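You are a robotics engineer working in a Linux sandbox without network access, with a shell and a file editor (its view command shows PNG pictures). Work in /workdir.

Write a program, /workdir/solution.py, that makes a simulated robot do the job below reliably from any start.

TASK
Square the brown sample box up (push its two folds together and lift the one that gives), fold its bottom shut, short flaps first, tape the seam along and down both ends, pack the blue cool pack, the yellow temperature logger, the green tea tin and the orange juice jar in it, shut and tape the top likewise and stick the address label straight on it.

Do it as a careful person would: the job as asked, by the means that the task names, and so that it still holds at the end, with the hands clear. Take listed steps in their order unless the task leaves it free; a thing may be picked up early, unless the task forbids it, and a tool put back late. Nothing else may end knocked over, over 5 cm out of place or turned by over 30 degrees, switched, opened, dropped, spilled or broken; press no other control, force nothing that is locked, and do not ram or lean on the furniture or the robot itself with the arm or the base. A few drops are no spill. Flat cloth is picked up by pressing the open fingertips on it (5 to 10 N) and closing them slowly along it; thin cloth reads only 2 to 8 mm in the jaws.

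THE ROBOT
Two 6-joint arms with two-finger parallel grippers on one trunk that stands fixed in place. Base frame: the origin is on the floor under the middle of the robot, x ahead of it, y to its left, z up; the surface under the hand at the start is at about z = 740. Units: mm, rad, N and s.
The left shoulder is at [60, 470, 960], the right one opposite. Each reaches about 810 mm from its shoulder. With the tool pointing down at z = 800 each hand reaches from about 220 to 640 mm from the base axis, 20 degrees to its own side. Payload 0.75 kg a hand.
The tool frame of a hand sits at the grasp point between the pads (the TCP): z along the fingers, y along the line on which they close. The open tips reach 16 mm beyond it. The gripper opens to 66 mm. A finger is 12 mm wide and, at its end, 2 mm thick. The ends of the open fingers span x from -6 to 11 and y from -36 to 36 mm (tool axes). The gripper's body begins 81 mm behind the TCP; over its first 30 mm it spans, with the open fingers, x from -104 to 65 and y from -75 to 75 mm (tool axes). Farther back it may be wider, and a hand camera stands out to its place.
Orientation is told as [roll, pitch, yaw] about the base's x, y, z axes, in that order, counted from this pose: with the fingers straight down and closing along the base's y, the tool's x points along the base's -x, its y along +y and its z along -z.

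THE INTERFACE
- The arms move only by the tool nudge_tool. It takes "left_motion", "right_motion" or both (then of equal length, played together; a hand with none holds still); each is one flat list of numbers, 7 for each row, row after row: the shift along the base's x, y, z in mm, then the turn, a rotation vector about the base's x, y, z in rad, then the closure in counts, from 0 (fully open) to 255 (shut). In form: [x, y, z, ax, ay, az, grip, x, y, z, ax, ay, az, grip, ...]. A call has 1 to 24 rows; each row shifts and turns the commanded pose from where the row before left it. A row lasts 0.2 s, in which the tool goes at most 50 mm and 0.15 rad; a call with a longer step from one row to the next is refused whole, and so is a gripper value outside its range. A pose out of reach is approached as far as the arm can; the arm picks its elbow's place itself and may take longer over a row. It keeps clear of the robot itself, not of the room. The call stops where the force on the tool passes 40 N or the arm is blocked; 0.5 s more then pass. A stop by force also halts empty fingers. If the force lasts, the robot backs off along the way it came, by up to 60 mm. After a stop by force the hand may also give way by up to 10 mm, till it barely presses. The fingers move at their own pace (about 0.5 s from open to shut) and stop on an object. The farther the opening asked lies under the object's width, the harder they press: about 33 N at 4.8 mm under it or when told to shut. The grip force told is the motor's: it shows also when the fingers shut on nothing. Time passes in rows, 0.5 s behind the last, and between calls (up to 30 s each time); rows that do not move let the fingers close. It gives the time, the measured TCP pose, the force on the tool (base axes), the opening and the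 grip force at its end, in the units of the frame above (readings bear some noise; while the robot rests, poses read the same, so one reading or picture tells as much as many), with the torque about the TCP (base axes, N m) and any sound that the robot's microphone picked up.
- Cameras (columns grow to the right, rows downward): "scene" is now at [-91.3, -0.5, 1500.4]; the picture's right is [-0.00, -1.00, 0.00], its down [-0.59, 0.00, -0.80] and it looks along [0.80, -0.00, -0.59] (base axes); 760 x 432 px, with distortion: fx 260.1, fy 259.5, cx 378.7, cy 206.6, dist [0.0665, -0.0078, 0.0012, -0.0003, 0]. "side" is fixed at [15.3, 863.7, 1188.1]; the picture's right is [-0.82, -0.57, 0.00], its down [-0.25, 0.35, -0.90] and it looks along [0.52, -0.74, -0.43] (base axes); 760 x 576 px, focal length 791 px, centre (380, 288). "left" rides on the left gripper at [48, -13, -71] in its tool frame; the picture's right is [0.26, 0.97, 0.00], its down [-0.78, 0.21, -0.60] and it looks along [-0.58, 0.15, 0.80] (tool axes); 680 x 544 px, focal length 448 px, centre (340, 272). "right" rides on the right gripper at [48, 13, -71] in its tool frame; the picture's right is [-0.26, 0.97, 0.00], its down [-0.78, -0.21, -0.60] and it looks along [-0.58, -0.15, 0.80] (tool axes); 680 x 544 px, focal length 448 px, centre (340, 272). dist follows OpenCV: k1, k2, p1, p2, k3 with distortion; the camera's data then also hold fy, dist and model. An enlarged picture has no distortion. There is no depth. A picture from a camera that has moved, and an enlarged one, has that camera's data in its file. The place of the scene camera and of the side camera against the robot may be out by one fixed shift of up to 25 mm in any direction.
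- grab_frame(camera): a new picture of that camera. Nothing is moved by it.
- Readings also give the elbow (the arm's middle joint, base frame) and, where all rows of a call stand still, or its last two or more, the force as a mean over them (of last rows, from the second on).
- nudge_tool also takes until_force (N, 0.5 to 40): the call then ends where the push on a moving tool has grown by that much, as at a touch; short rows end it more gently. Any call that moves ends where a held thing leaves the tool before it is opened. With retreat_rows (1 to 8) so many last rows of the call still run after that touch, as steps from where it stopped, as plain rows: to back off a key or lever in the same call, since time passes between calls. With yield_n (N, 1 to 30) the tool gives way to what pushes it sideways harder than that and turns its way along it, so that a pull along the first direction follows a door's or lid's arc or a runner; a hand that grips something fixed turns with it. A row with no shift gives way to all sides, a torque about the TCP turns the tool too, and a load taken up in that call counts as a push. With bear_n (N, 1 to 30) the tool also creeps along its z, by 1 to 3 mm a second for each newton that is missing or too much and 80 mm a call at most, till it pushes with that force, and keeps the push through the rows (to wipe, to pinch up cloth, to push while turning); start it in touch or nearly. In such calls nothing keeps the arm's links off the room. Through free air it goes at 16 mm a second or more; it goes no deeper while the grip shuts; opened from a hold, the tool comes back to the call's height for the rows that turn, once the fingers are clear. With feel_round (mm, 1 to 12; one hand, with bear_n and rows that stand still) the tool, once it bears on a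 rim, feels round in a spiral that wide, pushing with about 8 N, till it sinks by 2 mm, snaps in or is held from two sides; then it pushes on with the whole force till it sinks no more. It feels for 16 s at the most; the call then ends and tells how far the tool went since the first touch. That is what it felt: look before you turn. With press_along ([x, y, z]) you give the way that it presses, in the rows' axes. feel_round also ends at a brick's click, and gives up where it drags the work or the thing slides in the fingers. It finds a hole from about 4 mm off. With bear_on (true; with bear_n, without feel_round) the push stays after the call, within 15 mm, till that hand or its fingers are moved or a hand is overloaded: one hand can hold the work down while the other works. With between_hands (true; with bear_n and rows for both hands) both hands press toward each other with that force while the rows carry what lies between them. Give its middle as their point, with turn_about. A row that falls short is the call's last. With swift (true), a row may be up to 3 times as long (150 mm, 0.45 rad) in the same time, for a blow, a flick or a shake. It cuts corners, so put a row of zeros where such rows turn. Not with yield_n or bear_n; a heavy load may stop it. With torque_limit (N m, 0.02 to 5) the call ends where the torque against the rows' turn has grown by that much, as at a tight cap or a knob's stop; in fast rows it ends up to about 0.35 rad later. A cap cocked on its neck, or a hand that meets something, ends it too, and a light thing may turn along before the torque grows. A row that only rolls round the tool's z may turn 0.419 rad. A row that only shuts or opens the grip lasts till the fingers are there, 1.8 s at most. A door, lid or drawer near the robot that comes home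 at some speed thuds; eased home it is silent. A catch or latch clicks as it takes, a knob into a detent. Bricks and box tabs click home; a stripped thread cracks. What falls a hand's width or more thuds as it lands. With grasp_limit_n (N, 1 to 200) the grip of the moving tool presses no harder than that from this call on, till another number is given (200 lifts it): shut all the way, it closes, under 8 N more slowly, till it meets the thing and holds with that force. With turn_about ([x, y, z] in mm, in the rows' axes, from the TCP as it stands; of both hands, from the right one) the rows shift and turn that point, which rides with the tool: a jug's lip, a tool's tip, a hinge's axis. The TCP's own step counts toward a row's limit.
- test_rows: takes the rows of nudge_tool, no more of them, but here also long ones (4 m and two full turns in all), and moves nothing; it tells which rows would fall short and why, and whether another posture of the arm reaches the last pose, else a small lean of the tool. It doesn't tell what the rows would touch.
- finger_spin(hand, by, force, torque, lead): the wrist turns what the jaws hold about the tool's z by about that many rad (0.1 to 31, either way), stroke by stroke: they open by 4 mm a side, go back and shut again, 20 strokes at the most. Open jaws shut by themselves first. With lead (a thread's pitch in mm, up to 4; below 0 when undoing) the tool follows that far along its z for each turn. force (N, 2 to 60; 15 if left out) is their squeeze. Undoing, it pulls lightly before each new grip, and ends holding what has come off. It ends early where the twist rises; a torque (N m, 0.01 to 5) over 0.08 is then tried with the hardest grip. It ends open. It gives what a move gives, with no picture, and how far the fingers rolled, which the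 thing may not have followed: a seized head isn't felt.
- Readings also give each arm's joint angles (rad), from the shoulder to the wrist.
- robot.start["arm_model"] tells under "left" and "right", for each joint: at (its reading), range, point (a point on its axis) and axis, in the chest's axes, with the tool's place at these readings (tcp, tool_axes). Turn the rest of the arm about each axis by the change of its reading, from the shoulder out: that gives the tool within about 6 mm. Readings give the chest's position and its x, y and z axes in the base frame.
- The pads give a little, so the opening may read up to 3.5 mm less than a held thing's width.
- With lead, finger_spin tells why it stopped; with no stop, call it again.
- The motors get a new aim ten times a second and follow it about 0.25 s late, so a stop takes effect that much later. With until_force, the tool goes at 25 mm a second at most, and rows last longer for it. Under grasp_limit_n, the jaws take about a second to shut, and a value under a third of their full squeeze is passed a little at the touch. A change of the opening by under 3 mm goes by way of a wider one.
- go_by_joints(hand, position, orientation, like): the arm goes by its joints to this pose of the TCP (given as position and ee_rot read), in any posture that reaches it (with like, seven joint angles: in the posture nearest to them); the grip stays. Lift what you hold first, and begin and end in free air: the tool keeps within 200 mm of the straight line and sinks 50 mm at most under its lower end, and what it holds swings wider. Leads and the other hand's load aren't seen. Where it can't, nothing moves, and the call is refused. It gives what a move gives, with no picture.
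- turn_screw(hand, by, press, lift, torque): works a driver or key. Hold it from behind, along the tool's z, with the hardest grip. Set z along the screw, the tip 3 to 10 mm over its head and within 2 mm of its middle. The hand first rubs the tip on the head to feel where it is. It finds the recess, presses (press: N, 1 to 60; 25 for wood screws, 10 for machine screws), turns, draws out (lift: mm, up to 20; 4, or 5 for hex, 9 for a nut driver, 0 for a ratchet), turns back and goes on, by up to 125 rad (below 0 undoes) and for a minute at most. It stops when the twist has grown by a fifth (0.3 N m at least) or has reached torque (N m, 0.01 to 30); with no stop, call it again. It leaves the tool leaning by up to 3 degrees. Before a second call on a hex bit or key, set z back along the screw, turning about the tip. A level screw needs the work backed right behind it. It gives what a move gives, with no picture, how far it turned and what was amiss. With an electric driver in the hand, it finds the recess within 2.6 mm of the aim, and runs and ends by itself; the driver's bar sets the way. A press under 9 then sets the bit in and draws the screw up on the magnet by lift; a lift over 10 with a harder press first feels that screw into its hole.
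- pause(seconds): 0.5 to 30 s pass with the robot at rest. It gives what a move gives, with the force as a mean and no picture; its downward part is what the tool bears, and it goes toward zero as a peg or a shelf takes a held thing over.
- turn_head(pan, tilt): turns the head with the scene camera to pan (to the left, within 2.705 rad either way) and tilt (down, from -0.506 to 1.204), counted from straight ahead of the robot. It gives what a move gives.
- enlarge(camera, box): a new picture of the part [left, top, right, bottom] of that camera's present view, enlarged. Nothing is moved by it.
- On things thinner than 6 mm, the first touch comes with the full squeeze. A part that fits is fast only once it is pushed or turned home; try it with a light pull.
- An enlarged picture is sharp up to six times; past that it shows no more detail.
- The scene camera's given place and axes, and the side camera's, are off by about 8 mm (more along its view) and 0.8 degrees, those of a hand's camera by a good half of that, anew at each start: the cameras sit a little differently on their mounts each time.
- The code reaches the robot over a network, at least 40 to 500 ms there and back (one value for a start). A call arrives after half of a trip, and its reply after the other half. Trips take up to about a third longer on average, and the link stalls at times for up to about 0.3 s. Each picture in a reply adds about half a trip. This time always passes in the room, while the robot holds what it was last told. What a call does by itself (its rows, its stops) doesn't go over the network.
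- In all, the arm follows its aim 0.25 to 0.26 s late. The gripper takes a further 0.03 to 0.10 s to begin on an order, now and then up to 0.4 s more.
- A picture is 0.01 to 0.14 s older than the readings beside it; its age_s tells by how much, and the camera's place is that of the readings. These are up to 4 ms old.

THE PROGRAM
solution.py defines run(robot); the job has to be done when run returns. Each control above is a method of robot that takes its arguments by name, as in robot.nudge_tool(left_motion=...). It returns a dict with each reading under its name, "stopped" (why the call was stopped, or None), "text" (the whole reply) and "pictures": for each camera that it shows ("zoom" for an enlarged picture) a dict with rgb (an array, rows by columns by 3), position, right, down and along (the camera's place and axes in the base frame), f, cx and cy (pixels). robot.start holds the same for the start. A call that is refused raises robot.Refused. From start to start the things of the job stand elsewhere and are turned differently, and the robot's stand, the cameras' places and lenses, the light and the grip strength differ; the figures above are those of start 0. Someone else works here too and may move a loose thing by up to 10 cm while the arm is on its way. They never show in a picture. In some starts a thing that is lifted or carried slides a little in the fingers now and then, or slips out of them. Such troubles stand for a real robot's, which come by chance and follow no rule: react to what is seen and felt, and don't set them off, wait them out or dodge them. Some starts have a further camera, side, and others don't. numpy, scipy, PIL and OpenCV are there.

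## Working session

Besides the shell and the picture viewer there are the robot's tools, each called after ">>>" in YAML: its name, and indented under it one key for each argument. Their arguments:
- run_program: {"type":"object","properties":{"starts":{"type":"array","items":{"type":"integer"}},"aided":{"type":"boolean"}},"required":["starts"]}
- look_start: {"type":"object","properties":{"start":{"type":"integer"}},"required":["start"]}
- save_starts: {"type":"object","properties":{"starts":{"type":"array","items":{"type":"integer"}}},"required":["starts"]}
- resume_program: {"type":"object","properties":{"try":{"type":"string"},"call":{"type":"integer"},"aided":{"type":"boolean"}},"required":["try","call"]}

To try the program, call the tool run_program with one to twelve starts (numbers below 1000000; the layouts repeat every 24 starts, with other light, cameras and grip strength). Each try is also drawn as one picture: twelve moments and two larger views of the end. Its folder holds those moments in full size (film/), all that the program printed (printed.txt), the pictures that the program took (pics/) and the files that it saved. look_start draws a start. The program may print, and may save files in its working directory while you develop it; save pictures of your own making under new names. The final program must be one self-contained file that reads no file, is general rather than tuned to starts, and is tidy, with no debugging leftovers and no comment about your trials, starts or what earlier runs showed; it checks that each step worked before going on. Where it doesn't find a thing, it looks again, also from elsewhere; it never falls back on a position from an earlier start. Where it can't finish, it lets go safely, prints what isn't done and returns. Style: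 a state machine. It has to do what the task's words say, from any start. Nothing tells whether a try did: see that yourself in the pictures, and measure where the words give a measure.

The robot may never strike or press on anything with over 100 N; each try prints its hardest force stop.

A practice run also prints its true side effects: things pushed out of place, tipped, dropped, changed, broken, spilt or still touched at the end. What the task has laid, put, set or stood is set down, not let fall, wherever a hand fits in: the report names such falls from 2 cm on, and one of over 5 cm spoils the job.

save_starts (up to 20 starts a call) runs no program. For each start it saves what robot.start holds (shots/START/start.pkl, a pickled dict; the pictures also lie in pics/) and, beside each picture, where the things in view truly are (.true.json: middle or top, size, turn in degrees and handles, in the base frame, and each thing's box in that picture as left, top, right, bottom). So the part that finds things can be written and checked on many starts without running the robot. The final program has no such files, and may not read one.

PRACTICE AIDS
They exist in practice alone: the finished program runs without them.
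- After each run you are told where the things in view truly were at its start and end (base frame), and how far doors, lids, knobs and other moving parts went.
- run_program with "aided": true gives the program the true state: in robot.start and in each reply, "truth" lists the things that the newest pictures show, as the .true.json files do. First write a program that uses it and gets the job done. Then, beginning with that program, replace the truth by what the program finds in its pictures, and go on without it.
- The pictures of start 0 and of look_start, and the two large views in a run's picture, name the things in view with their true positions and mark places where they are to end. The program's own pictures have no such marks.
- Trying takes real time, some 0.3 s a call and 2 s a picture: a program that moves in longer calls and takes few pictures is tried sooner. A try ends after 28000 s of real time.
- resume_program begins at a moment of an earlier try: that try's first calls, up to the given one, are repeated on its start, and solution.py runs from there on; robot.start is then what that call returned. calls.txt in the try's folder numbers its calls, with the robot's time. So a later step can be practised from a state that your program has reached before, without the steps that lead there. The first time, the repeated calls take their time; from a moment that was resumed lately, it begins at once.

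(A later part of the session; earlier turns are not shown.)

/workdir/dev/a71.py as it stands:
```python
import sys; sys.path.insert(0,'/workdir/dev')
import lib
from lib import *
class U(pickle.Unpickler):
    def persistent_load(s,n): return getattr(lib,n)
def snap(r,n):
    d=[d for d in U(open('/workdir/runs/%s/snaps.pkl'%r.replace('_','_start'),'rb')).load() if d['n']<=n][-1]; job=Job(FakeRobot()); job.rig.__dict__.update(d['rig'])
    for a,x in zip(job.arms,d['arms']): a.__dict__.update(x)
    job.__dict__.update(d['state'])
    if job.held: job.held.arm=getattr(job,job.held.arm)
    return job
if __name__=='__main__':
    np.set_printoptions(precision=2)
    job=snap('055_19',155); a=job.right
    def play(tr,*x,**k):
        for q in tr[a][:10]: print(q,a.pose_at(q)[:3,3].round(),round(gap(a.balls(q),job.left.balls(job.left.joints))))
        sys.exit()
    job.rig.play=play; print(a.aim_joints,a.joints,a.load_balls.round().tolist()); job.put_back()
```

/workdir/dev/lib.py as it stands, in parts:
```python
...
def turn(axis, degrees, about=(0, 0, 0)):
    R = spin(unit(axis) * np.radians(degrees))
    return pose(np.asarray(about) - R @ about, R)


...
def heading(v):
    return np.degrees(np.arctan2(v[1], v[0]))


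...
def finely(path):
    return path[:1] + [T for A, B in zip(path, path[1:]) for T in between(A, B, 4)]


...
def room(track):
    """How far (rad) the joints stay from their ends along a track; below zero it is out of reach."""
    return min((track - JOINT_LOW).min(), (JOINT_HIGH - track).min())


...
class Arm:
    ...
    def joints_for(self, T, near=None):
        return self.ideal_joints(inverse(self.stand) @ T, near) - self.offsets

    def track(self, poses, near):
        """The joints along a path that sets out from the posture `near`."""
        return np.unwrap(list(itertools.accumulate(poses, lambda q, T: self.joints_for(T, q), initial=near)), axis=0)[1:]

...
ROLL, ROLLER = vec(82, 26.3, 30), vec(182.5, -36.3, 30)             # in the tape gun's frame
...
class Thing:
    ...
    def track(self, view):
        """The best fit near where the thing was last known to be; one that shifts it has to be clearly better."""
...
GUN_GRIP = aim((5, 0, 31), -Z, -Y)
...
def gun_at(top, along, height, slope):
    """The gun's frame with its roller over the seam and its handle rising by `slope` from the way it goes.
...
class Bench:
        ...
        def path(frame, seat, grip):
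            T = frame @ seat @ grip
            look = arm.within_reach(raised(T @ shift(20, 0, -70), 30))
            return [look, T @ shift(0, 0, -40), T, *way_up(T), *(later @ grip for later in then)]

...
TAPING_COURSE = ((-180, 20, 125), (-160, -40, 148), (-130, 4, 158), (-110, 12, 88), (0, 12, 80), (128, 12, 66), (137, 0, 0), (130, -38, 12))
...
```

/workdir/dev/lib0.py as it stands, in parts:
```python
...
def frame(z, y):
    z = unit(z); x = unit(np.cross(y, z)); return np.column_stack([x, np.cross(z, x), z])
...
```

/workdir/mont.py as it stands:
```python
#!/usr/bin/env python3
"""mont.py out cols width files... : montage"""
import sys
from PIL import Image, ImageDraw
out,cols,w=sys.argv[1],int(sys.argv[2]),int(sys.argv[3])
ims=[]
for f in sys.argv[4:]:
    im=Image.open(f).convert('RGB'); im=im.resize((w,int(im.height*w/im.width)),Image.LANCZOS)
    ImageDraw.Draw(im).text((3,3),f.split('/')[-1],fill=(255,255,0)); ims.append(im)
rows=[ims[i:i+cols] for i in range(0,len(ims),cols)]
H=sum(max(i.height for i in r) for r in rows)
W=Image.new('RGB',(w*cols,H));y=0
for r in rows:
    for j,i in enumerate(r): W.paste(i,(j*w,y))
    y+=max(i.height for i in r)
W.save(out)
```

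```bash
cd /workdir && grep -n "" runs/073_start140/notes.txt | sed -n '/take_gun top/,$p' | cut -c1-220 | head -50; cat tw; ./tw 073_140 436 446 gun | cut -c1-250; ls runs/073_start140/views | sed -n '/^044/,/^049/p' | tr '\n' ' '
```

```text
169:== take_gun top call 429 t 911 cpu 36
170:  430 see tape gun q 0.90  [ 375.9 -403.5] 4.4  no truth
171:  M 430 room tape gun box 147 others 2 ease 0.05
172:  434 see tape gun q 0.76  [ 377.  -403.2] 3.8  true off [-0.4  0.4  0. ] [-0.1 -1.3  0. ] tilt 0
173:  M 436 shows the gun 0.33 true off [-0.4  0.4  0. ] [-0.1 -1.3  0. ] tilt 0
174:== check_gun top call 440 t 935 cpu 37
175:  ! 441 ['stopped in row 12 (right hand): the held thing left the tool; the commanded pose is now the measured one']
176:  T 441 check_gun stopped in row 12 (right hand): the held thing left the tool; the commanded pose is now the measured one
177:== hold_shut top call 450 t 963 cpu 37
178:  454 see box q 0.87  [354.3 -40. ] 54.4 [90.  90.3 53.2 90.  90. ] br[86.9 -0.2 -0.5] ba[-86.7  -0.6  -0.5] le[  0.8 121.4  -0.5] bbf=90 btf=53 bw=90 fbf=90 ftf=53 lbf=90 ltf=88 lw=90 rtf=88
179:    458 press l 14N off [ 0.7 -3.3 -1.1] F [-4.2  4.7 29.4]
180:    459 press l 12N off [ 0.8 -3.4 -1.1] F [-4.2  5.3 27.8]
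181:  M 460 trail [ 0.8 -3.4 -1.1]
182:== take_gun top call 461 t 983 cpu 37
183:  462 see tape gun q 0.42 LOST [ 377.  -403.2] 3.8  no truth
184:  T 484 take_gun I cannot find the tape gun
185:== hold_shut top call 488 t 1032 cpu 40
186:  492 see box q 0.05 LOST [353.1 -39.3] 54.1 [90. 90. 90. 90. 90.] br[297.1  50.5  -0.5] ba[127.8   7.   -0.5] le[182.7 147.   -0.5] bbf=90 btf=53 bw=90 ftf=42 lbf=90 ltf=87 lw=90 rtf=88
187:  494 see box q 0.76  [662.3 347.7] 95.0 [90.  89.4 89.4 90.  90. ] br[-101.   185.5   -0.5] ba[-257.4  263.2   -0.5] le[-124.4  333.3   -0.5] bbf=90 btf=53 bw=90 ftf=42 lbf=90 ltf=87 lw=90 rtf=88
188:  497 see box q 0.43 LOST [662.3 347.7] 95.0 [90.  89.4 89.4 90.  90. ] br[-101.   185.5   -0.5] ri[-234.   115.4   -0.5] btf=53 fbf=90 ftf=42 ltf=87 rbf=90 rtf=88 rw=90
189:  499 see box q 0.97  [453.3 149.5] 68.8 [90.  88.8 52.9 90.  90. ] br[88.  -1.2 -0.5] ri[  -0.5 -122.7   -0.5] btf=53 fbf=90 ftf=42 ltf=87 rbf=90 rtf=88 rw=90
190:  502 see box q 0.92  [454.5 149.9] 68.6 [90.  89.2 53.4 90.  90. ] br[87.1  0.  -0.5] ba[-87.6   0.2  -0.5] le[  0.5 122.   -0.5] bbf=90 btf=53 bw=90 fbf=90 ftf=42 lbf=90 ltf=87 lw=90 rtf=88
191:    507 press l 14N off [ 0.4 -3.4 -0.8] F [-3.8  0.4 28.2]
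192:    508 press l 13N off [ 0.4 -3.3 -0.9] F [-3.9  3.2 28.7]
193:  M 509 trail [ 0.4 -3.3 -0.9]
194:== take_gun top call 510 t 1069 cpu 43
195:  511 see tape gun q 0.42 LOST [ 377.  -403.2] 3.8  no truth
196:  T 533 take_gun I cannot find the tape gun
197:== hold_shut top call 537 t 1118 cpu 46
198:  541 see box q 0.12 LOST [452.7 150.5] 68.6 [90. 90. 90. 90. 90.] br[230.   44.8  -0.5] ba[62.9 -2.6 -0.5] le[113.6 138.1  -0.5] ri[180.2 -95.6  -0.5] bbf=90 btf=53 bw=90 ftf=42 lbf=90 ltf=87 lw=90 rtf=88 rw=90
199:  543 see box q 0.93  [486.9 294.6] 84.9 [ 90. 119.  90.  90.  90.] br[86.8 -0.4 -0.5] ba[-86.9   1.   -0.5] le[  1.2 121.8  -0.5] ri[  -0.4 -121.2   -0.5] bbf=90 btf=53 bw=90 ftf=42 lbf=90 ltf=87 lw=90 rtf=88 rw=90
200:  546 see box q 0.93  [486.8 295.1] 84.7 [ 90.  131.4  53.9  90.   90. ] br[86.3 -0.3 -0.5] ba[-87.4   0.5  -0.5] le[  0.3 121.7  -0.5] bbf=90 btf=53 bw=90 fbf=90 ftf=42 lbf=90 ltf=87 lw=90 rtf=88
201:    552 press l 14N off [-0.1 -0.8 -0.8] F [-3.8  1.2 26.5]
202:    553 press l 14N off [-0.  -0.9 -0.8] F [-5.   3.5 26.4]
203:  M 554 trail [-0.  -0.9 -0.8]
204:== take_gun top call 555 t 1148 cpu 47
205:  556 see tape gun q 0.42 LOST [ 377.  -403.2] 3.8  no truth
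206:  T 578 take_gun I cannot find the tape gun
207:== hold_shut top call 582 t 1196 cpu 50
208:  586 see box q 0.22 LOST [484.4 295.3] 84.6 [90. 90. 90. 90. 90.] br[176.6  21.6  -0.5] ba[  6.9 -12.6  -0.5] le[ 68.1 123.3  -0.5] bbf=90 btf=53 bw=90 fbf=90 ftf=42 lbf=90 ltf=87 lw=90 rtf=88
209:  588 see box q 0.85  [489.  387.3] 96.3 [ 90.  116.3  90.   90.   90. ] br[86.3 -0.1 -0.5] ba[-86.8   0.9  -0.5] le[  0.8 121.6  -0.5] bbf=90 btf=53 bw=90 fbf=90 ftf=42 lbf=90 ltf=87 lw=90 rtf=88
210:  591 see box q 0.92  [489.2 387.6] 96.1 [ 90.  131.4  53.7  90.   90. ] br[86.1  0.4 -0.5] ba[-87.    0.8  -0.5] le[  0.1 121.8  -0.5] bbf=90 btf=53 bw=90 fbf=90 ftf=42 lbf=90 ltf=87 lw=90 rtf=88
211:    595 press l 14N off [ 1.  -2.1 -0.6] F [-3.3 -0.1 32.9]
212:    596 press l 11N off [ 1.  -2.2 -0.4] F [-5.5  2.  25.4]
213:  M 597 trail [ 1.  -2.2 -0.4]
214:== take_gun top call 598 t 1223 cpu 52
215:  599 see tape gun q 0.43 LOST [ 377.  -403.2] 3.8  no truth
216:  T 620 take_gun I cannot find the tape gun
217:== hold_shut top call 624 t 1271 cpu 55
218:  627 see box q 0.85  [486.3 433. ] -80.0 [90.  91.7 55.7 90.  90. ] br[-86.4   0.7  -0.5] ba[87.2 -0.6 -0.5] le[  -1.1 -121.7   -0.5] bbf=90 btf=53 bw=90 fbf=90 ftf=43 lbf=90 ltf=87 lw=90 rtf=88
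#!/usr/bin/env python3
# tw run_start first last [names..] : truth per call
import sys,pickle,glob
r=glob.glob('/workdir/runs/'+sys.argv[1].replace('_','_start'))[0]
for n,name,k,rep,pics in pickle.load(open(r+'/log.pkl','rb')):
    if int(sys.argv[2])<=n<=int(sys.argv[3]):
        T={t['name'].replace('brown sample box ',''):t for t in rep.get('truth',[])}
        s=' '.join(f"{''.join(w[0] for w in a.split())}={t['now']:.0f}" for a,t in sorted(T.items()) if 'now' in t and abs(t['now'])>.5)
        for w in sys.argv[4:] or ['sample box']:
            for a,t in T.items():
                if a.endswith(w): s+=f" | {w[-4:]} {[round(x) for x in t['centre']]} yaw {t['yaw']:.0f} tilt {t['tilt']}"
        print(n,name[:5],'%.0f'%rep.get('time_s',0),s,rep.get('heard') or '')
436 grab_ 0 bbf=90 btf=90 bw=90 ftf=90 lbf=90 ltf=90 lw=90 rtf=90 | gun [424, -381, 769] yaw 5 tilt 0 
437 nudge 927 bbf=90 btf=90 bw=90 ftf=90 lbf=90 ltf=90 lw=90 rtf=90 | gun [424, -381, 769] yaw 5 tilt 0 
438 nudge 929 bbf=90 btf=90 bw=90 ftf=90 lbf=90 ltf=90 lw=90 rtf=90 | gun [424, -379, 770] yaw 3 tilt 2 
439 nudge 934 bbf=90 btf=90 bw=90 ftf=90 lbf=90 ltf=90 lw=90 rtf=90 | gun [428, -361, 926] yaw -18 tilt 74 
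440 pause 935 bbf=90 btf=90 bw=90 ftf=90 lbf=90 ltf=90 lw=90 rtf=90 | gun [428, -361, 927] yaw -18 tilt 74 
441 nudge 938 bbf=90 btf=90 bw=90 fbf=90 ftf=90 lbf=90 ltf=90 lw=90 rtf=90 
442 nudge 941 bbf=90 btf=90 bw=90 fbf=90 ftf=90 lbf=90 ltf=90 lw=90 rtf=90 
443 nudge 945 bbf=90 btf=53 bw=90 ftf=53 lbf=90 ltf=88 lw=90 rtf=88 rw=90 
444 nudge 948 btf=53 bw=90 ftf=53 rbf=90 rtf=88 rw=90 | gun [489, -343, 767] yaw -27 tilt 176 
445 go_by 950 btf=53 bw=90 ftf=53 ltf=88 rbf=90 rtf=88 rw=90 | gun [489, -343, 767] yaw -27 tilt 176 
446 nudge 954 btf=53 bw=90 ftf=53 rbf=90 rtf=88 rw=90 | gun [489, -343, 767] yaw -27 tilt 176 
```

```bash
cd /workdir && cat src/50_things.py
```

```text
# ---------------------------------------------------------------- finding things

COLOURS = {                     # hue from and to, saturations at which it begins to count and counts fully, least value
    "card": (14, 48, 0.1, 0.36, 0.08), "orange": (14, 44, 0.45, 0.58, 0.12), "red": (-25, 12, 0.33, 0.48, 0.1),
    "yellow": (40, 72, 0.25, 0.4, 0.2), "green": (90, 172, 0.17, 0.32, 0.08), "blue": (185, 228, 0.3, 0.46, 0.1)}
ON_TABLE, IN_HAND = (60, 60, 0, 0, 0, 25), (15, 2, 3, 0, 10, 0)     # how far a thing may lie off its guess
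END, SIDE, TOP, FLOOR = 123.7, 88.7, 52.5, -45.3                    # the squared box's faces, from its middle
LONG_HINGE, SHORT_HINGE = (87.0, 50.5), (122.0, 46.7)               # how far out and how far up
ROLL, ROLLER = vec(82, 26.3, 30), vec(182.5, -36.3, 30)             # in the tape gun's frame
LABEL_HEIGHT = 75.0


def colour_mask(view, colour):
    """How much each pixel has of this colour, from zero to one."""
    if colour not in view.masks:
        hue, saturation, value = hsv(cv2.GaussianBlur(view.rgb, (0, 0), 0.7))
        if colour == "white":
            usual, brightest = np.percentile(value * (saturation < 0.3), (55, 99.9))
            view.masks[colour] = (saturation < 0.3) & (value > max((usual + brightest) / 2, 1.5 * usual))
        else:
            first, last, faint, full, least = COLOURS[colour]
            view.masks[colour] = ((hue > first) & (hue < last) & (value > least)) * np.clip((saturation - faint) / (full - faint), 0, 1)
        if colour == "card":        # in deep shade it is only a little less blue than the table
            red, green, blue = cv2.GaussianBlur(np.float32(view.rgb) + 1, (0, 0), 1.6).transpose(2, 0, 1)
            shaded = (value > 0.07) & (value < 0.24) & (saturation < 0.36) & (red > 0.85 * green)
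            view.masks[colour] = np.maximum(view.masks[colour], shaded * np.clip((green / blue - 1.07) / 0.09, 0, 1))
    return view.masks[colour] * np.float32(~(view.hidden | view.shaded))


def tape_contrast(view, face, places):
    """How much redder than the card a strip along a face's x axis is at both its edges, at these places."""
    def contrast(x):
        red, green, blue = np.log(view.plan(face @ shift(x, 0, 0), 3, 48, 1).mean(0) + 4).T
        redness = np.convolve(2 * red - green - blue, np.ones(7) / 7, "same")
        return max(min(redness[middle + 17 * side] - redness[middle + 31 * side] for side in (1, -1)) for middle in range(34, 63))

    return vec(*map(contrast, places))


def areas_in_box(view, centre):
    """How much of each of the goods shows in the open box. The jar is told by its cap, which glare is not to pass for."""
    *coloured, pale = [np.uint8(view.plan(centre, 80, 110, 1, colour_mask(view, thing.colours[-1])) > 0.5) for thing in goods()]
    others = cv2.morphologyEx(cv2.medianBlur(sum(coloured), 5), cv2.MORPH_CLOSE, np.ones((31, 31)))
    cap = cv2.morphologyEx(pale * (cv2.dilate(others, np.ones((11, 11))) == 0), cv2.MORPH_OPEN, np.ones((7, 7)))
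    return [patch.sum() for patch in (*coloured, cap)]


def spot_signs(view):
    """Blocks for the wide white signs that lean at the back of the table."""
    plan = view.plan(on_table(740, 0, 0), 220, 600, 4, colour_mask(view, "white"))
    patches = cv2.morphologyEx(np.uint8(plan.T > 0.5), cv2.MORPH_CLOSE, np.ones((5, 5)))
    signs = []
    for contour in cv2.findContours(patches, cv2.RETR_EXTERNAL, cv2.CHAIN_APPROX_SIMPLE)[0]:
        corners = cv2.approxPolyDP(cv2.convexHull(contour), 4, True)[:, 0] * 4 + (520, -600)
        for a, b in zip(corners, np.roll(corners, -1, axis=0)):
            if a[1] - b[1] > 250:
                foot = on_table(*(a + b) / 2, heading(a - b) - 90)
                signs.append(Block(foot @ turn(Y, 30) @ shift(50, 0, 150), (50, np.linalg.norm(a - b) / 2, 150)))
    return signs


def brick(xs, ys, zs, rounded=0.0):
    corners = np.array(list(itertools.product(xs, ys, zs)), float)
    inward = np.sign(corners.mean(0) - corners) * rounded * 0.6
    return np.vstack([corners + inward * (1 - axis) for axis in (X, Y, Z)]) if rounded else corners


def drum(radius, zs, x=0.0, y=0.0):
    return np.array([(x + radius * cos(a), y + radius * sin(a), z) for z in zs for a in range(0, 360, 15)])


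class Outline:
    """Points on the visible outline of a thing's parts, and where their colours end in a picture."""

    def __init__(self, view, colours, parts, reach):
        points = np.vstack(parts)
        pixels = view.project(points)
        self.view, self.scale = view, view.focal[0] / max(place(inverse(view.pose), points)[:, 2].mean(), 60)
        spacing = max(2.5, np.ptp(np.clip(pixels, 0, 700), axis=0).sum() / 110)
        drawn, starts, rows = np.zeros(view.rgb.shape[:2], np.uint8), np.cumsum([0, *map(len, parts)]), []
        for i in sorted(range(len(parts)), key=lambda i: -np.linalg.norm(parts[i].mean(0) - view.eye)):
            label = 1 + colours.index(colours[i])
            order = starts[i] + paint(drawn, pixels[starts[i]:starts[i + 1]], label)
            order = np.r_[order, order[0]]
            round_it = np.r_[0, np.cumsum(np.linalg.norm(np.diff(pixels[order], axis=0), axis=1))]
            share, side = np.modf(np.interp(np.arange(0.5, min(round_it[-1], 9000), spacing), round_it, range(len(order))))
            rows.append(np.column_stack([order[side.astype(int)], order[side.astype(int) + 1], share, 0 * share + label]))
        first, second, share, label = np.vstack(rows).T
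        self.first, self.second, self.share = first.astype(int), second.astype(int), share[:, None]
        tangent = pixels[self.second] - pixels[self.first]
        self.normal = tangent[:, ::-1] * (1, -1) / (np.linalg.norm(tangent, axis=1, keepdims=True) + 1e-9)
        spots = self.spots(points)

        def beside(image, offset, outside):
            return ndimage.map_coordinates(image, (spots + offset * self.normal).T[::-1], order=0, cval=outside)

        covered = np.uint8(view.hidden | view.shaded)
        within = beside(drawn, -1.5, 255)
        rim = ((within == label) | (within == 255)) & (beside(drawn, 2, 0) != label) & (beside(drawn, 4, 0) != label)
        clear = beside(covered, -2, 1) + beside(covered, 2, 1) == 0
        self.found, self.good = spots.copy(), np.zeros(len(spots), bool)
        for colour in set(colours):
            chosen = rim & clear & (label == 1 + colours.index(colour))
            self.search(colour_mask(view, colour), covered, chosen, max(reach * self.scale, 2.5))
        self.seen, self.unseen = (rim & clear).sum(), (rim & ~clear).sum()

    def spots(self, points):
        pixels = self.view.project(points)
        return pixels[self.first] * (1 - self.share) + pixels[self.second] * self.share

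    def search(self, mask, covered, chosen, reach):
        """Moves the chosen points to where the colour falls off most steeply."""
        pitch = reach / 20
        width = max(8, round(2.5 / pitch))
        offsets = np.arange(-20 - width, 21 + width) * pitch
        lines = self.found[chosen, None] + self.normal[chosen, None] * offsets[:, None]
        sums, unseen = np.cumsum(sample(mask, lines), axis=1), np.cumsum(sample(covered, lines, 1), axis=1)
        fall = (2 * sums[:, width:-width] - sums[:, :-2 * width] - sums[:, 2 * width:]
                - unseen[:, 2 * width:] + unseen[:, width:-width]) / width
        offsets = offsets[width:-width] + pitch / 2
        best = (fall - 0.25 * np.abs(offsets) / reach).argmax(1)
        self.found[chosen] += self.normal[chosen] * offsets[best, None]
        self.good[chosen] = fall[np.arange(len(best)), best] > 0.25

    def misses(self, points):
        return ((self.spots(points) - self.found) * self.normal).sum(1)[self.good] / self.scale


class Thing:
    """Convex coloured parts in a frame that rests on the table. The first part is the one that catches the eye."""

    reaches = (16, 10, 6, 4)    # how far from the outline its edges are looked for, round by round
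    enough = 0.5                # so much of the outline has to agree with a picture
    glimpse = 0.4               # the same for a picture from close by, which shows only a part

    def __init__(self, name, symmetry, *parts):
        self.name, self.symmetry = name, symmetry
        self.colours, self.solids = map(list, zip(*parts))
        self.frame = None
        self.way_home = None    # the poses it went through when it was lifted from its place
        self.astray = False     # whether it has got out of its place through the robot
        self.shape = self.play = np.zeros(0)

    @property
    def period(self):
        """The angle by which the thing can be turned on the table and look the same."""
        return self.symmetry

    def parts(self, shape):
        return self.solids

    def points(self):
        return place(self.frame, np.vstack(self.parts(self.shape)))

    def off(self, frame):
        """How far the thing lies from a frame: its shift in mm and its turn in degrees, added up."""
        moved = inverse(frame) @ self.frame
        return np.linalg.norm(moved[:2, 3]) + abs(wrap(heading(moved[:, 0]), self.period)) * self.period / 360

    def blocks(self):
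        return [Block(self.frame @ pose((part.min(0) + part.max(0)) / 2), np.ptp(part, axis=0) / 2) for part in self.parts(self.shape)]

    def fit(self, views, guess, freedom=ON_TABLE, reaches=None, dice=None, doubt=0.0):
        """Gives the share of the outline that agrees with the pictures, the frame and the shape that fit best.

        Of the hidden outline, the share `doubt` counts as not agreeing.
        """
        spread, reaches = np.r_[freedom, self.play], reaches or self.reaches
        free = np.eye(len(spread))[:, spread > 0]
        values = np.zeros(free.shape[1]) if dice is None else dice.normal(0, np.r_[spread[:6] / 4, self.play]) @ free

        def state(v):
            return guess @ twist((free @ v)[:6]), self.shape + (free @ v)[6:]

        def misses(v):
            frame, shape = state(v)
            points = place(frame, np.vstack(self.parts(shape)))
            return np.concatenate([outline.misses(points) for outline in outlines])

        for reach in reaches:
            frame, shape = state(values)
            outlines = [Outline(view, self.colours, [place(frame, part) for part in self.parts(shape)], reach) for view in views]
            values = robust_fit(misses, values, spread[spread > 0], max(reach / 4, 0.8), rounds=2)
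        agreed = (np.abs(misses(values)) < max(2.5, reaches[-1] / 3)).sum()
        seen, unseen = np.sum([(outline.seen, outline.unseen) for outline in outlines], axis=0)
        return (agreed / max(seen + doubt * unseen, 0.35 * (seen + unseen), 1), *state(values))

    def shows_in(self, view):
        """Whether a picture from close by shows the thing where it was last known to be."""
        return self.fit([view], self.frame, (8, 8, 0, 0, 0, 6), (8, 5))[0] > self.glimpse

    def track(self, view):
        """The best fit near where the thing was last known to be; one that shifts it has to be clearly better."""
        def likelihood(fit):
            return fit[0] - np.interp(self.off(fit[1]), (10, 30), (0, 0.1))

        dice = np.random.default_rng(0)
        best = max((self.fit([view], self.frame, reaches=self.reaches[first:]) for first in (0, -3)), key=likelihood)
        for _ in range(8):
            if best[0] < 0.85:
                best = max(best, self.fit([view], self.frame, dice=dice), key=likelihood)
        return best

    def stances(self):
        """The shapes in which the thing is looked for when it has been lost."""
        return [self.shape]

    def spot(self, view, *more_views):
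        """The best fit anywhere in a picture."""
        fits, known = [], self.shape
        for self.shape in self.stances():
            fits.append(self.try_patches(view, more_views))
        self.shape = known
        return max(fits, key=lambda fit: fit[0])

    def try_patches(self, view, more_views):
        """Tries the thing on every patch of its colour; gives the best fit."""
        def likelihood(fit):
            turned = 0 if self.frame is None else wrap(heading(fit[1][:, 0]) - heading(self.frame[:, 0]), self.period)
            return fit[0] - abs(turned) / 600

        middle = self.parts(self.shape)[0].mean(0)
        area = np.prod(np.ptp(self.parts(self.shape)[0], axis=0)[:2])
        mask = cv2.morphologyEx(np.uint8(colour_mask(view, self.colours[0]) > 0.6), cv2.MORPH_CLOSE, np.ones((3, 3)))
        _, _, stats, centres = cv2.connectedComponentsWithStats(mask)
        fits = []
        for pixels, at in zip(stats[1:, 4], view.at_height(centres[1:], TABLE + middle[2])):
            size = pixels * (np.linalg.norm(at - view.eye) / view.focal[0]) ** 2 / area
            if 0.15 < size < 6 and 120 < at[0] < 850 and abs(at[1]) < 780:
                fits += [self.fit([view], on_table(*at[:2], yaw) @ shift(*-middle[:2], 0), reaches=[*area ** 0.5 * vec(0.45, 0.2)], doubt=0.4)
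                         for yaw in range(0, self.period, 30)]
        fits = sorted(fits, key=lambda fit: -fit[0])[:4]
        return max([self.fit([view, *more_views], fit[1], doubt=0.4) for fit in fits], key=likelihood, default=(0.0, None, None))


class Box(Thing):
    """The box. Its shape: the angle of its corners, then how far its upper flaps (+x, -x, +y, -y) are folded in."""

    reaches = (40, 22, 12, 6, 4)
    glimpse = 0.3

    def __init__(self):
        super().__init__("box", 180, *[("card", None)] * 5)
        self.stage = "lying"
        self.shape, self.play = vec(2, 0, 0, 0, 0), np.zeros(5)

    def middle(self, shape):
        """The box's own axes in its frame: x across, y along it, z toward the end that is worked on."""
        if self.stage == "lying":
            return shift(0, -WIDTH / 2 * cos(shape[0]), SIDE + WIDTH / 2 * (sin(shape[0]) - 1)) @ turn(Y, -90)
        return shift(0, 0, HALF_TUBE if self.stage == "bottom" else TOP)

    @property
    def centre(self):
        return self.frame @ self.middle(self.shape)

    @property
    def top(self):
        """Axes on the shut upper end: x along the seam, the way the tape is laid."""
        return self.centre @ shift(0, 0, TOP) @ turn(Z, 90)

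    def end_wall(self, angle):
        """Axes on the end wall where the tape ends (0) or begins (180): x runs down it."""
        return self.top @ turn(Z, angle) @ shift(END, 0, 0) @ turn(Y, 90)

    def parts(self, shape):
        across = sin(shape[0]) * X - cos(shape[0]) * Y
        walls = [(s * WIDTH / 2 * across, s * Y, LENGTH / 2, LONG_HINGE[1]) for s in (1, -1)]
        walls += [(s * LENGTH / 2 * Y, -s * across, WIDTH / 2, SHORT_HINGE[1]) for s in (1, -1)]
        tube, flaps = [], []
        for (middle, along, half, up), angle in zip(walls, shape[1:]):
            outward = vec(along[1], -along[0], 0)
            way, face = cos(angle) * Z - sin(angle) * outward, sin(angle) * Z + cos(angle) * outward
            tube += [middle + (SIDE - WIDTH / 2) * outward + end * along + z * Z
                     for end in (-half, half) for z in (-TOP if self.stage == "top" else -up - FLAP, up)]
            flaps.append([middle + 2 * outward + up * Z + CARD / 2 * face + length * way + end * along
                          for length in (-2, FLAP) for end in (3 - half, half - 3)])
        return [place(self.middle(shape), part) for part in [tube] + flaps]

    def stances(self):
        return [vec(angle, 0, 0, 0, 0) for angle in (2, 45, 88)] if self.stage == "lying" else [self.shape]

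    def stands_out(self, view, flap, angle):
        """Whether card is seen where a flap would show beside the box if it stood at this angle."""
        outlines = np.zeros((2, *view.rgb.shape[:2]), np.uint8)
        for image, shape in zip(outlines, (self.shape, np.where(np.arange(5) == flap, angle, self.shape))):
            for part in self.parts(shape):
                paint(image, view.project(place(self.frame, part)), 1)
        beside = (outlines[1] > cv2.dilate(outlines[0], np.ones((5, 5), np.uint8))) & ~view.hidden & ~view.shaded
        return colour_mask(view, "card")[beside].sum() / max(beside.sum(), 150)

    def blocks(self):
        points = np.vstack(self.parts(self.shape))
        return [Block(self.frame @ pose((points.min(0) + points.max(0)) / 2), np.ptp(points, axis=0) / 2)]


class Label(Thing):
    """The label on its feeder; its -x end overhangs."""

    enough = 0.8

    def __init__(self):
        super().__init__("address label", 180, ("white", brick((-57, 57), (-38, 38), (LABEL_HEIGHT,) * 2)))

    def blocks(self):
        return [Block(self.frame @ shift(26, 0, LABEL_HEIGHT / 2), (57, 62, LABEL_HEIGHT / 2))]


class TapeGun(Thing):
    """The gun as it lies on its side; its frame is under the place where it is gripped, x toward its nose."""

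    glimpse = 0.15

    def __init__(self):
        handle = "red", brick((-108, 16), (-10.6, 10.6), (15, 45), 6)
        super().__init__("tape gun", 360, ("red", drum(37, (54, 56), *ROLL[:2])), ("red", drum(37, (4, 6), *ROLL[:2])),
                         ("orange", drum(54, (5, 55), *ROLL[:2])), handle)
        self.handle = Thing("handle", 360, handle)


class Vessel(Thing):
    """A thing that may fall over. Its shape: the angle by which its top is tipped toward its frame's x."""

    glimpse = 0.3

    def __init__(self, *description):
        super().__init__(*description)
        self.shape, self.play = vec(0), vec(0)

    @property
    def period(self):
        return 360 if self.shape[0] else self.symmetry

    def seat(self, shape):
        """The vessel's own axes in its frame. Where it lies on its side, its own x is up."""
        width, _, height = np.ptp(np.vstack(self.solids), axis=0)
        return shift(-height / 2, 0, width / 2 + 1) @ turn(Y, 90) @ HALF_TURN if shape[0] else np.eye(4)

    def parts(self, shape):
        return [place(self.seat(shape), part) for part in self.solids]

    def stances(self):
        return [vec(0), vec(90)] if self.astray else [self.shape]


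def goods():
    return [Thing("cool pack", 180, ("blue", brick((-55, 55), (-27, 27), (0, 24), 5))),
            Thing("temperature logger", 180, ("yellow", brick((-37.5, 37.5), (-20, 20), (0, 20), 4))),
            Vessel("tea tin", 30, ("green", drum(26, (0, 40)))),
            Vessel("juice jar", 90, ("orange", brick((-21, 21), (-21, 21), (0, 44), 6)), ("white", drum(16.5, (46, 61))))]
```

```bash
cd /workdir && ls runs/073_start140/views | awk '$0>="0430" && $0<"0490"' | tr '\n' ' '; python3 mont.py v/m.png 2 760 runs/073_start140/views/0430_head.png runs/073_start140/views/0462_head.png runs/073_start140/views/0463_head.png runs/073_start140/views/0434_right.png; cat dev/job.py
```

```text
0430_head.pkl 0430_head.png 0434_right.pkl 0434_right.png 0436_right.pkl 0436_right.png 0454_head.pkl 0454_head.png 0460_head.pkl 0460_head.png 0462_head.pkl 0462_head.png 0463_head.pkl 0463_head.png 0466_head.pkl 0466_head.png 0468_left.pkl 0468_left.png 0470_left.pkl 0470_left.png 0472_left.pkl 0472_left.png 0474_left.pkl 0474_left.png 0477_right.pkl 0477_right.png 0479_right.pkl 0479_right.png 0481_right.pkl 0481_right.png 0483_right.pkl 0483_right.png _tc,_so,_tr,_att=tape_contrast,Box.stands_out,Arm.trail,Job.attempt; TROUBLES=[]
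def tape_contrast(v,f,p):
    if DRY: return np.ones(len(p))*(STATE['state']!='check_turned')
    r=_tc(v,f,p); note('  M',STATE['rig'].n,'tape' if v.joints is not None else 'strip',(r*10).round().astype(int)); return r
_ab=areas_in_box
def areas_in_box(*a): r=[999]*4 if DRY else _ab(*a); note('  M',STATE['rig'].n,'in box',[int(x) for x in r]); return r
def _x(s,*a): r=0 if DRY else _so(s,*a); note('  M',STATE['rig'].n,'short flap %.2f'%r); return r
def _y(s): r=_tr(s)*(not DRY); note('  M',STATE['rig'].n,'trail',r); return r
def _z(s,f,*a):
    def g(*a):
        try: return f(*a)
        except Exception as e:
            TROUBLES.append(e); note('  T',s.rig.n,f.__name__,e); print(s.rig.n,end=' ')
            if not isinstance(e,Trouble): print([(x.name,x.lineno) for x in traceback.extract_tb(e.__traceback__)[1:]])
            if isinstance(e,Trouble): e.args=(str(e).split(';')[0].replace(' (the readings are from after the stop)',''),)
            raise
    g.__name__=f.__name__; return _att(s,g,*a)
Box.stands_out,Arm.trail,Job.attempt=_x,_y,_z
MAXT=9; STOP=None; FITS=[]
def name_of(t): return next((n for n in TRUTH if n.endswith(t.name)),None)
def flaps(): return ' '.join(f"{''.join(w[0] for w in n.split())}={t['now']:.0f}" for n,t in sorted(TRUTH.items()) if 'now' in t and (abs(t['now'])>.5))
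def vs_truth(job,t,frame):
    if 'gauge' not in STATE or not TRUTH: return ''
    g=STATE['gauge']
    if t is job.box:
        I=inverse(t.centre)@g
        return ' '.join(f"{n[0]}{n[1]}{place(I,TRUTH[n]['centre'])}" for n in('brown sample box','back wall','left wall','right wall') if n in TRUTH)+' '+flaps()
    n=name_of(t)
    if not n: return 'no truth'
    x=TRUTH[n]; c=place(inverse(frame)@g,x['centre'])
    if t is job.gun: return f"true off {c-(ROLL+(-36.8,-10,-1))} {place(inverse(frame)@g,x['handles'][0])-ROLL-(-130.6,-26.6,-1)} tilt {x['tilt']}"
    return f"true off {c} yaw {wrap(x['yaw']+heading(g[:,0])-heading(frame[:,0]),90):.1f} tilt {x['tilt']}"
_fit=Thing.fit
def _f(s,views,guess,*a,**k):
    if DRY: return (0. if s.name=='address label' and STATE['state']=='lay_label' else 1.),guess,s.shape
    r=_fit(s,views,guess,*a,**k)
    if STATE['state']=='check_label' and s.name!='box': print('label q %.1f'%r[0],six(inverse(guess)@r[1])[[0,1,5]])
    if STATE['state']=='lay_label' and len(a)==2: h=STATE['held']; b=heading(h.grip[:,2]); print('hang q %.2f b %.0f askew %.1f'%(r[0],b,wrap(heading(r[1][:,1])-heading((h.arm.now@inverse(h.grip))[:,1]))-np.interp(b,(45,60,90),(13,11,0))))
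    if not k or k.get('reaches')==s.reaches or ('dice' in k or k.get('reaches')==s.reaches[-3:]) and r[0]>s.last: s.last=r[0]; FITS.append(dict(n=STATE['rig'].n,state=STATE['state'],name=s.name,views=[getattr(v,'tag',None) for v in views],shaded=[np.packbits(v.shaded) for v in views],guess=guess,args=a,shape=s.shape.copy(),play=s.play.copy(),stage=getattr(s,"stage",None),r=copy.deepcopy(r),gauge=STATE.get('gauge')))
    return r
Thing.fit=_f; Thing.last=0
def _si(s,view):
    q=s.fit([view],s.frame,(8,8,0,0,0,6),(8,5))[0]; note('  M',STATE['rig'].n,'shows',s.name.replace('tape','the'),'%.2f'%q,vs_truth(type('J',(),dict(box=None,gun=STATE['gun'])),s,s.frame)); return q>s.glimpse
Thing.shows_in=_si
_keep=keep
def keep(view,tag): _keep(view,tag); view.tag=tag
_see,_held,_roll,_cal=Bench.glance,Bench.see_gun_in_hand,Job.roll,calibrate
def _s(s,t,arm=None,**k):
    d=_see(s,t,arm,**k); note(' ',s.rig.n,'see',t.name,'q %.2f %s'%(t.last,'' if d else 'LOST'),t.frame[:2,3],'%.1f'%heading(t.frame[:,0]),t.shape if len(t.shape) else '',vs_truth(s,t,t.frame)); return d
def _h(s,*a):
    g=s.held.grip; r=_held(s,*a); h=s.held; note(' ',s.rig.n,'held',h.thing.name,'q %.2f'%r,six(g@inverse(h.grip)),'w',h.arm.width,vs_truth(s,h.thing,h.arm.now@inverse(h.grip))); return r
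def _r(s,*a,**k): _roll(s,*a,**k); note('   ',s.rig.n,'roll',np.array(a[-1]),k.get('push',''),'->',place(inverse(s.box.top)@s.right.now@inverse(s.held.grip),ROLLER),'w',s.right.width,'q4 %.2f'%s.right.joints[4])
_press=Rig.press
def _pr(s,f):
    _press(s,f); note('   ',s.n,'press',*[f"{a.side[0]} {np.linalg.norm(a.push):.0f}N off {place(a.now,a.push_point)-place(a.goal,a.push_point)} F {a.force}" for a in f])
Bench.glance,Bench.see_gun_in_hand,Job.roll,Rig.press=_s,_h,_r,_pr
_reach=Arm.reach
def _re(s,poses,near):
    try: return _reach(s,poses,near)
    except Trouble:
        t=s.track(poses,near); m=np.minimum(t-JOINT_LOW,JOINT_HIGH-t)+SHORTFALL; i,j=np.unravel_index(m.argmin(),m.shape); b=STATE['box'].frame
        print('  q%d=%.2f at %d/%d'%(j,t[i,j],i,len(t)),'/'.join(f.name for f in traceback.extract_stack()[-6:-1]),b is not None and np.r_[b[:2,3],heading(b[:,0])].round()); raise
Arm.reach=_re
def six(T): return np.r_[T[:3,3],np.degrees(rotvec_of(T[:3,:3]))]
def make_job(rig):
    job=Job(rig.robot if rig.robot.start['time_s']==0 else type('R',(),dict(start=pickle.load(open('/workdir/shots/3/start.pkl','rb')))))
    Thing.way_home=None; Thing.astray=False
    if 'loose' in STATE: STATE.setdefault('packed',sum(t not in STATE['loose'] for t in STATE['goods']))
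    for k,v in job.__dict__.items(): STATE.setdefault(k,v)
    for t in (STATE['box'],STATE['gun'],STATE['gun'].handle,STATE['label'],*STATE['goods']):
        if 'period' in t.__dict__:
            t.symmetry=t.__dict__.pop('period')
            if t in STATE['goods'][2:]: t.__class__=Vessel; t.shape,t.play=vec(0),vec(0)
    STATE.update(rig=rig,left=rig.left,right=rig.right,arms=rig.arms); job.__dict__=STATE; return job
def dry_world(job):
    def spot(s,*view):
        n=name_of(s)
        if s is job.box: return .9+.1*(s.stage=='bottom'),s.frame,s.shape
        if n is None: return 1.,job.box.frame@shift(0,-420,0),s.shape
        x=TRUTH[n]; F=on_table(*x['centre'][:2],x['yaw']+90*(s is job.label)); return 1.,F@shift(-44,-15.6,0) if s is job.gun else F,s.shape
    c=Bench.carry; dice=np.random.default_rng()
    def carry(s,*a): c(s,*a); s.box.frame=s.box.frame@twist(dice.uniform(-1,1,6)*(9,9,0,0,0,3.5))@turn(Z,-1.2*s.packed*(a[1][1,0]>.5))
    Bench.carry=carry; Box.spot=Thing.spot=spot; j=Rig.jaws; p=Bench.pick
    def pick(s,arm,t,seats,grips,width,*a,**k): s.rig.robot.floor={arm.side:width}; return p(s,arm,t,seats,grips,width,*a,**k)
    Bench.pick=pick
def start_hook(job): pass
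def main(rig,S,tag):
    job=make_job(rig); T0=dict(TRUTH)
    if DRY: dry_world(job)
    start_hook(job)
    try:
        while job.state not in('done',STOP):
            note('==',job.state,job.box.stage,'call',rig.n,'t',round(rig.t),'cpu %.0f'%time.process_time()); old=job.state
            job.advance()
            if len(TROUBLES)>MAXT*(not DRY): print('EXC too many troubles'); break
            if old=='survey' and 'left wall' in T0: STATE['gauge']=job.box.frame@shift(0,35,0)@inverse(on_table(*T0['left wall']['centre'][:2],T0['inside']['yaw']+90)); note('gauge',six(STATE['gauge']))
            rig.call('pause',seconds=0.5); _snap(rig)
    finally: print('ended in',job.state,job.box.stage,'call',rig.n,*(['TQ',*('%s %s %s %s %.1f;'%(*k,v) for k,v in TQ.items())] if TQ else [])); pickle.dump(FITS,open('fits.pkl','wb'))
def tq(a,q):
    elbow,wrist,axes,tool=a.links(q); hand=pose(wrist+HAND*tool[:,2],tool)@a.mirror
    t=lambda f,at: np.cross(at-SHOULDER,f)@axes[1]/1000
    return t(-7.8*Z,SHOULDER+about_z(q[0])@about_y(q[1])@vec(20.7,0,226.5))+t(-7.2*Z,elbow+.63*(wrist-elbow))+t(-6.9*Z,wrist+tool@vec(-20,0,100))+t(-a.load[0]*Z,place(hand,a.load[1]))+t(-place(a.mirror,a.pushing),place(hand,a.push_point))
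TQ={}; _rt=Arm.row_to
def _rw(a,q):
    if q[1]<a.aim_joints[1]-.004 and 'box' in STATE:
        t=tq(a,q); k=(a.side[0],STATE['state'],STATE['box'].stage[0],'near' if q[0]>1 else 'far')
        if t>TQ.get(k,10.2): TQ[k]=round(float(t),1)
    return _rt(a,q)
Arm.row_to=_rw
_fp=Bench.finds_in_place
def _fip(s,t,goals,arm=None):
    if arm:
        p=goals[arm]; c=s.clearance(finely(p[:4]),Thing.blocks(s.box)),s.clearance(p[1:3],s.neighbours(t)); note('  M',s.rig.n,'room',t.name,'box %.0f others %.0f ease %.2f'%(*c,arm.ease(p)[0]))
        if DRY and (c[0]<30 or c[1]<5): print('ROOM',t.name,'%.0f %.0f'%c)
    return _fp(s,t,goals,arm)
Bench.finds_in_place=_fip
```

View /workdir/v/m.png

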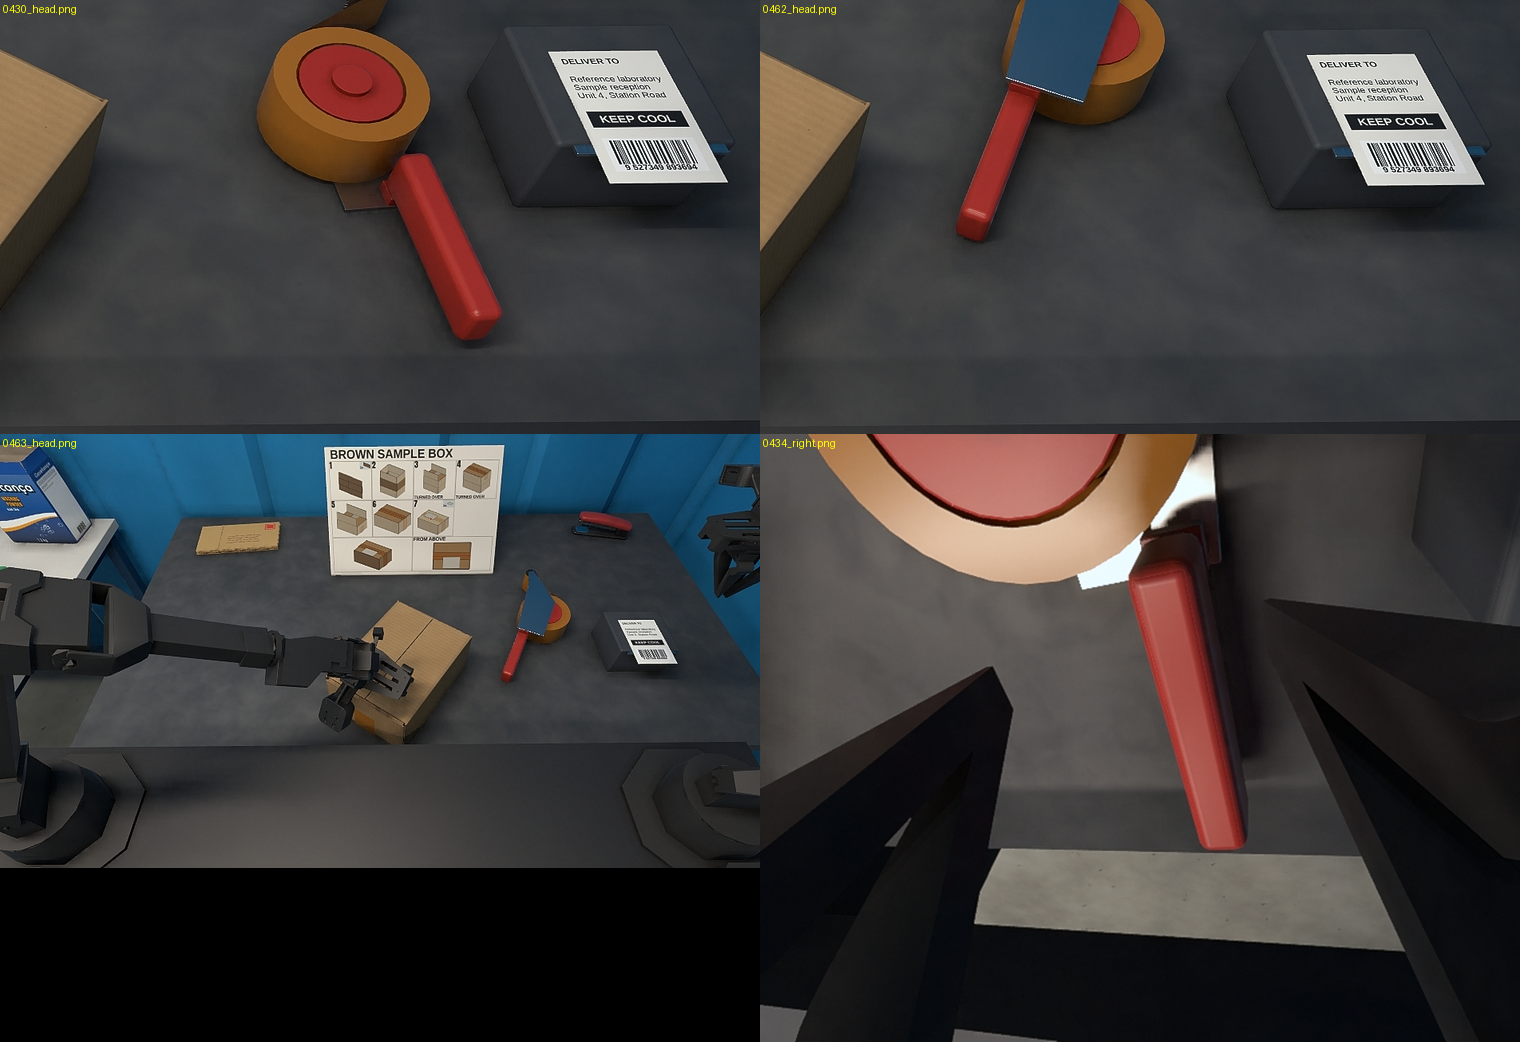

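```bash
cd /workdir && grep -H "^  T.*\(left the tool\|slipped\)" runs/0[5-7]*/notes.txt | sed 's/runs.//; s/.notes.txt//; s/; the comm.*//' | cut -c1-140
cat > dev/a96.py <<'E'
import sys; sys.path.insert(0,'/workdir/dev')
from a71 import *
np.set_printoptions(precision=2,suppress=True,linewidth=200)
for r,n in (('073_135',197),('073_140',440),('073_137',200)):
    job=snap(r,n); a=job.right; g0=job.held.first_grip
    print(r,job.box.stage,job.box.frame[:2,3],heading(job.box.frame[:,0]))
    for sw in range(-5,45,5):
        g=GUN_GRIP@turn(Y,sw); out=[]
        for v in (-15,-10,-5,0,5,10):
            c=[gun_at(job.box.top,*s)@turn(Y,v*np.interp(s[2],(30,60,100,125),(0,1,1,0)),ROLLER)@g for s in TAPING_COURSE]
            q=a.joints_for(c[0],job.right.aim_joints); t=a.track(finely(c),q)
            out.append('%.2f/%5.2f'%(np.abs(t[:,4]).min(),room(t)))
        print(sw,*out)
E
python3 dev/a96.py
```

```text
056_start10:  T 403 pack stopped in row 8 (left hand): the held thing left the tool
065_start20:  T 310 pack stopped in row 8 (left hand): the held thing left the tool
066_start117:  T 348 pack stopped in row 8 (left hand): the held thing left the tool
069_start117:  T 351 set_upright stopped in row 8 (left hand): the held thing left the tool
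073_start136:  T 273 pack stopped in row 8 (left hand): the held thing left the tool
073_start139:  T 354 pack stopped in row 8 (left hand): the held thing left the tool
073_start140:  T 441 check_gun stopped in row 12 (right hand): the held thing left the tool
073_135 bottom [368.8  -17.36] 51.66941230780725
-5 0.17/ 0.56 0.31/ 0.56 0.46/ 0.56 0.56/ 0.56 0.56/ 0.56 0.56/ 0.56
0 0.05/ 0.57 0.17/ 0.55 0.32/ 0.55 0.47/ 0.55 0.63/ 0.55 0.63/ 0.55
5 0.13/-2.08 0.05/ 0.58 0.18/ 0.44 0.33/ 0.44 0.49/ 0.44 0.65/ 0.44
10 0.28/-1.93 0.13/-1.93 0.06/ 0.55 0.19/ 0.34 0.34/ 0.34 0.50/ 0.34
15 0.42/-1.81 0.27/-1.81 0.12/-1.81 0.07/ 0.51 0.20/ 0.26 0.36/ 0.26
20 0.54/-1.72 0.41/-1.72 0.26/-1.72 0.11/-1.72 0.07/ 0.46 0.21/ 0.19
25 0.65/-1.66 0.56/-1.66 0.40/-1.66 0.25/-1.66 0.10/-1.66 0.09/ 0.12
30 0.77/-1.61 0.68/-1.61 0.55/-1.61 0.39/-1.61 0.24/-1.61 0.09/-1.61
35 0.90/-1.57 0.80/-1.57 0.69/-1.57 0.54/-1.57 0.38/-1.57 0.23/-1.57
40 1.00/-1.55 0.93/-1.55 0.83/-1.55 0.68/-1.55 0.52/-1.55 0.37/-1.55
073_140 top [353.13 -39.41] 54.27071319842788
-5 0.51/ 0.33 0.66/ 0.33 0.79/ 0.33 0.79/ 0.33 0.79/ 0.33 0.79/ 0.33
0 0.36/ 0.35 0.51/ 0.35 0.67/ 0.35 0.83/ 0.35 0.83/ 0.35 0.83/ 0.35
5 0.22/ 0.36 0.37/ 0.36 0.53/ 0.36 0.69/ 0.36 0.85/ 0.36 0.88/ 0.36
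10 0.00/ 0.37 0.22/ 0.37 0.38/ 0.37 0.54/ 0.37 0.71/ 0.37 0.88/ 0.37
15 0.18/-2.00 0.00/ 0.37 0.23/ 0.37 0.39/ 0.37 0.55/ 0.37 0.73/ 0.37
20 0.31/-1.87 0.17/-1.87 0.01/ 0.37 0.24/ 0.37 0.40/ 0.37 0.57/ 0.37
25 0.45/-1.78 0.31/-1.78 0.16/-1.78 0.01/ 0.35 0.26/ 0.35 0.42/ 0.35
30 0.60/-1.70 0.45/-1.70 0.30/-1.70 0.15/-1.70 0.12/ 0.31 0.27/ 0.31
35 0.74/-1.64 0.59/-1.64 0.44/-1.64 0.29/-1.64 0.14/-1.64 0.13/ 0.25
40 0.86/-1.59 0.73/-1.59 0.57/-1.59 0.42/-1.59 0.28/-1.59 0.13/-1.59Traceback (most recent call last):
  File "/workdir/dev/a96.py", line 5, in <module>
    job=snap(r,n); a=job.right; g0=job.held.first_grip
                                   ^^^^^^^^^^^^^^^^^^^
AttributeError: 'NoneType' object has no attribute 'first_grip'
```

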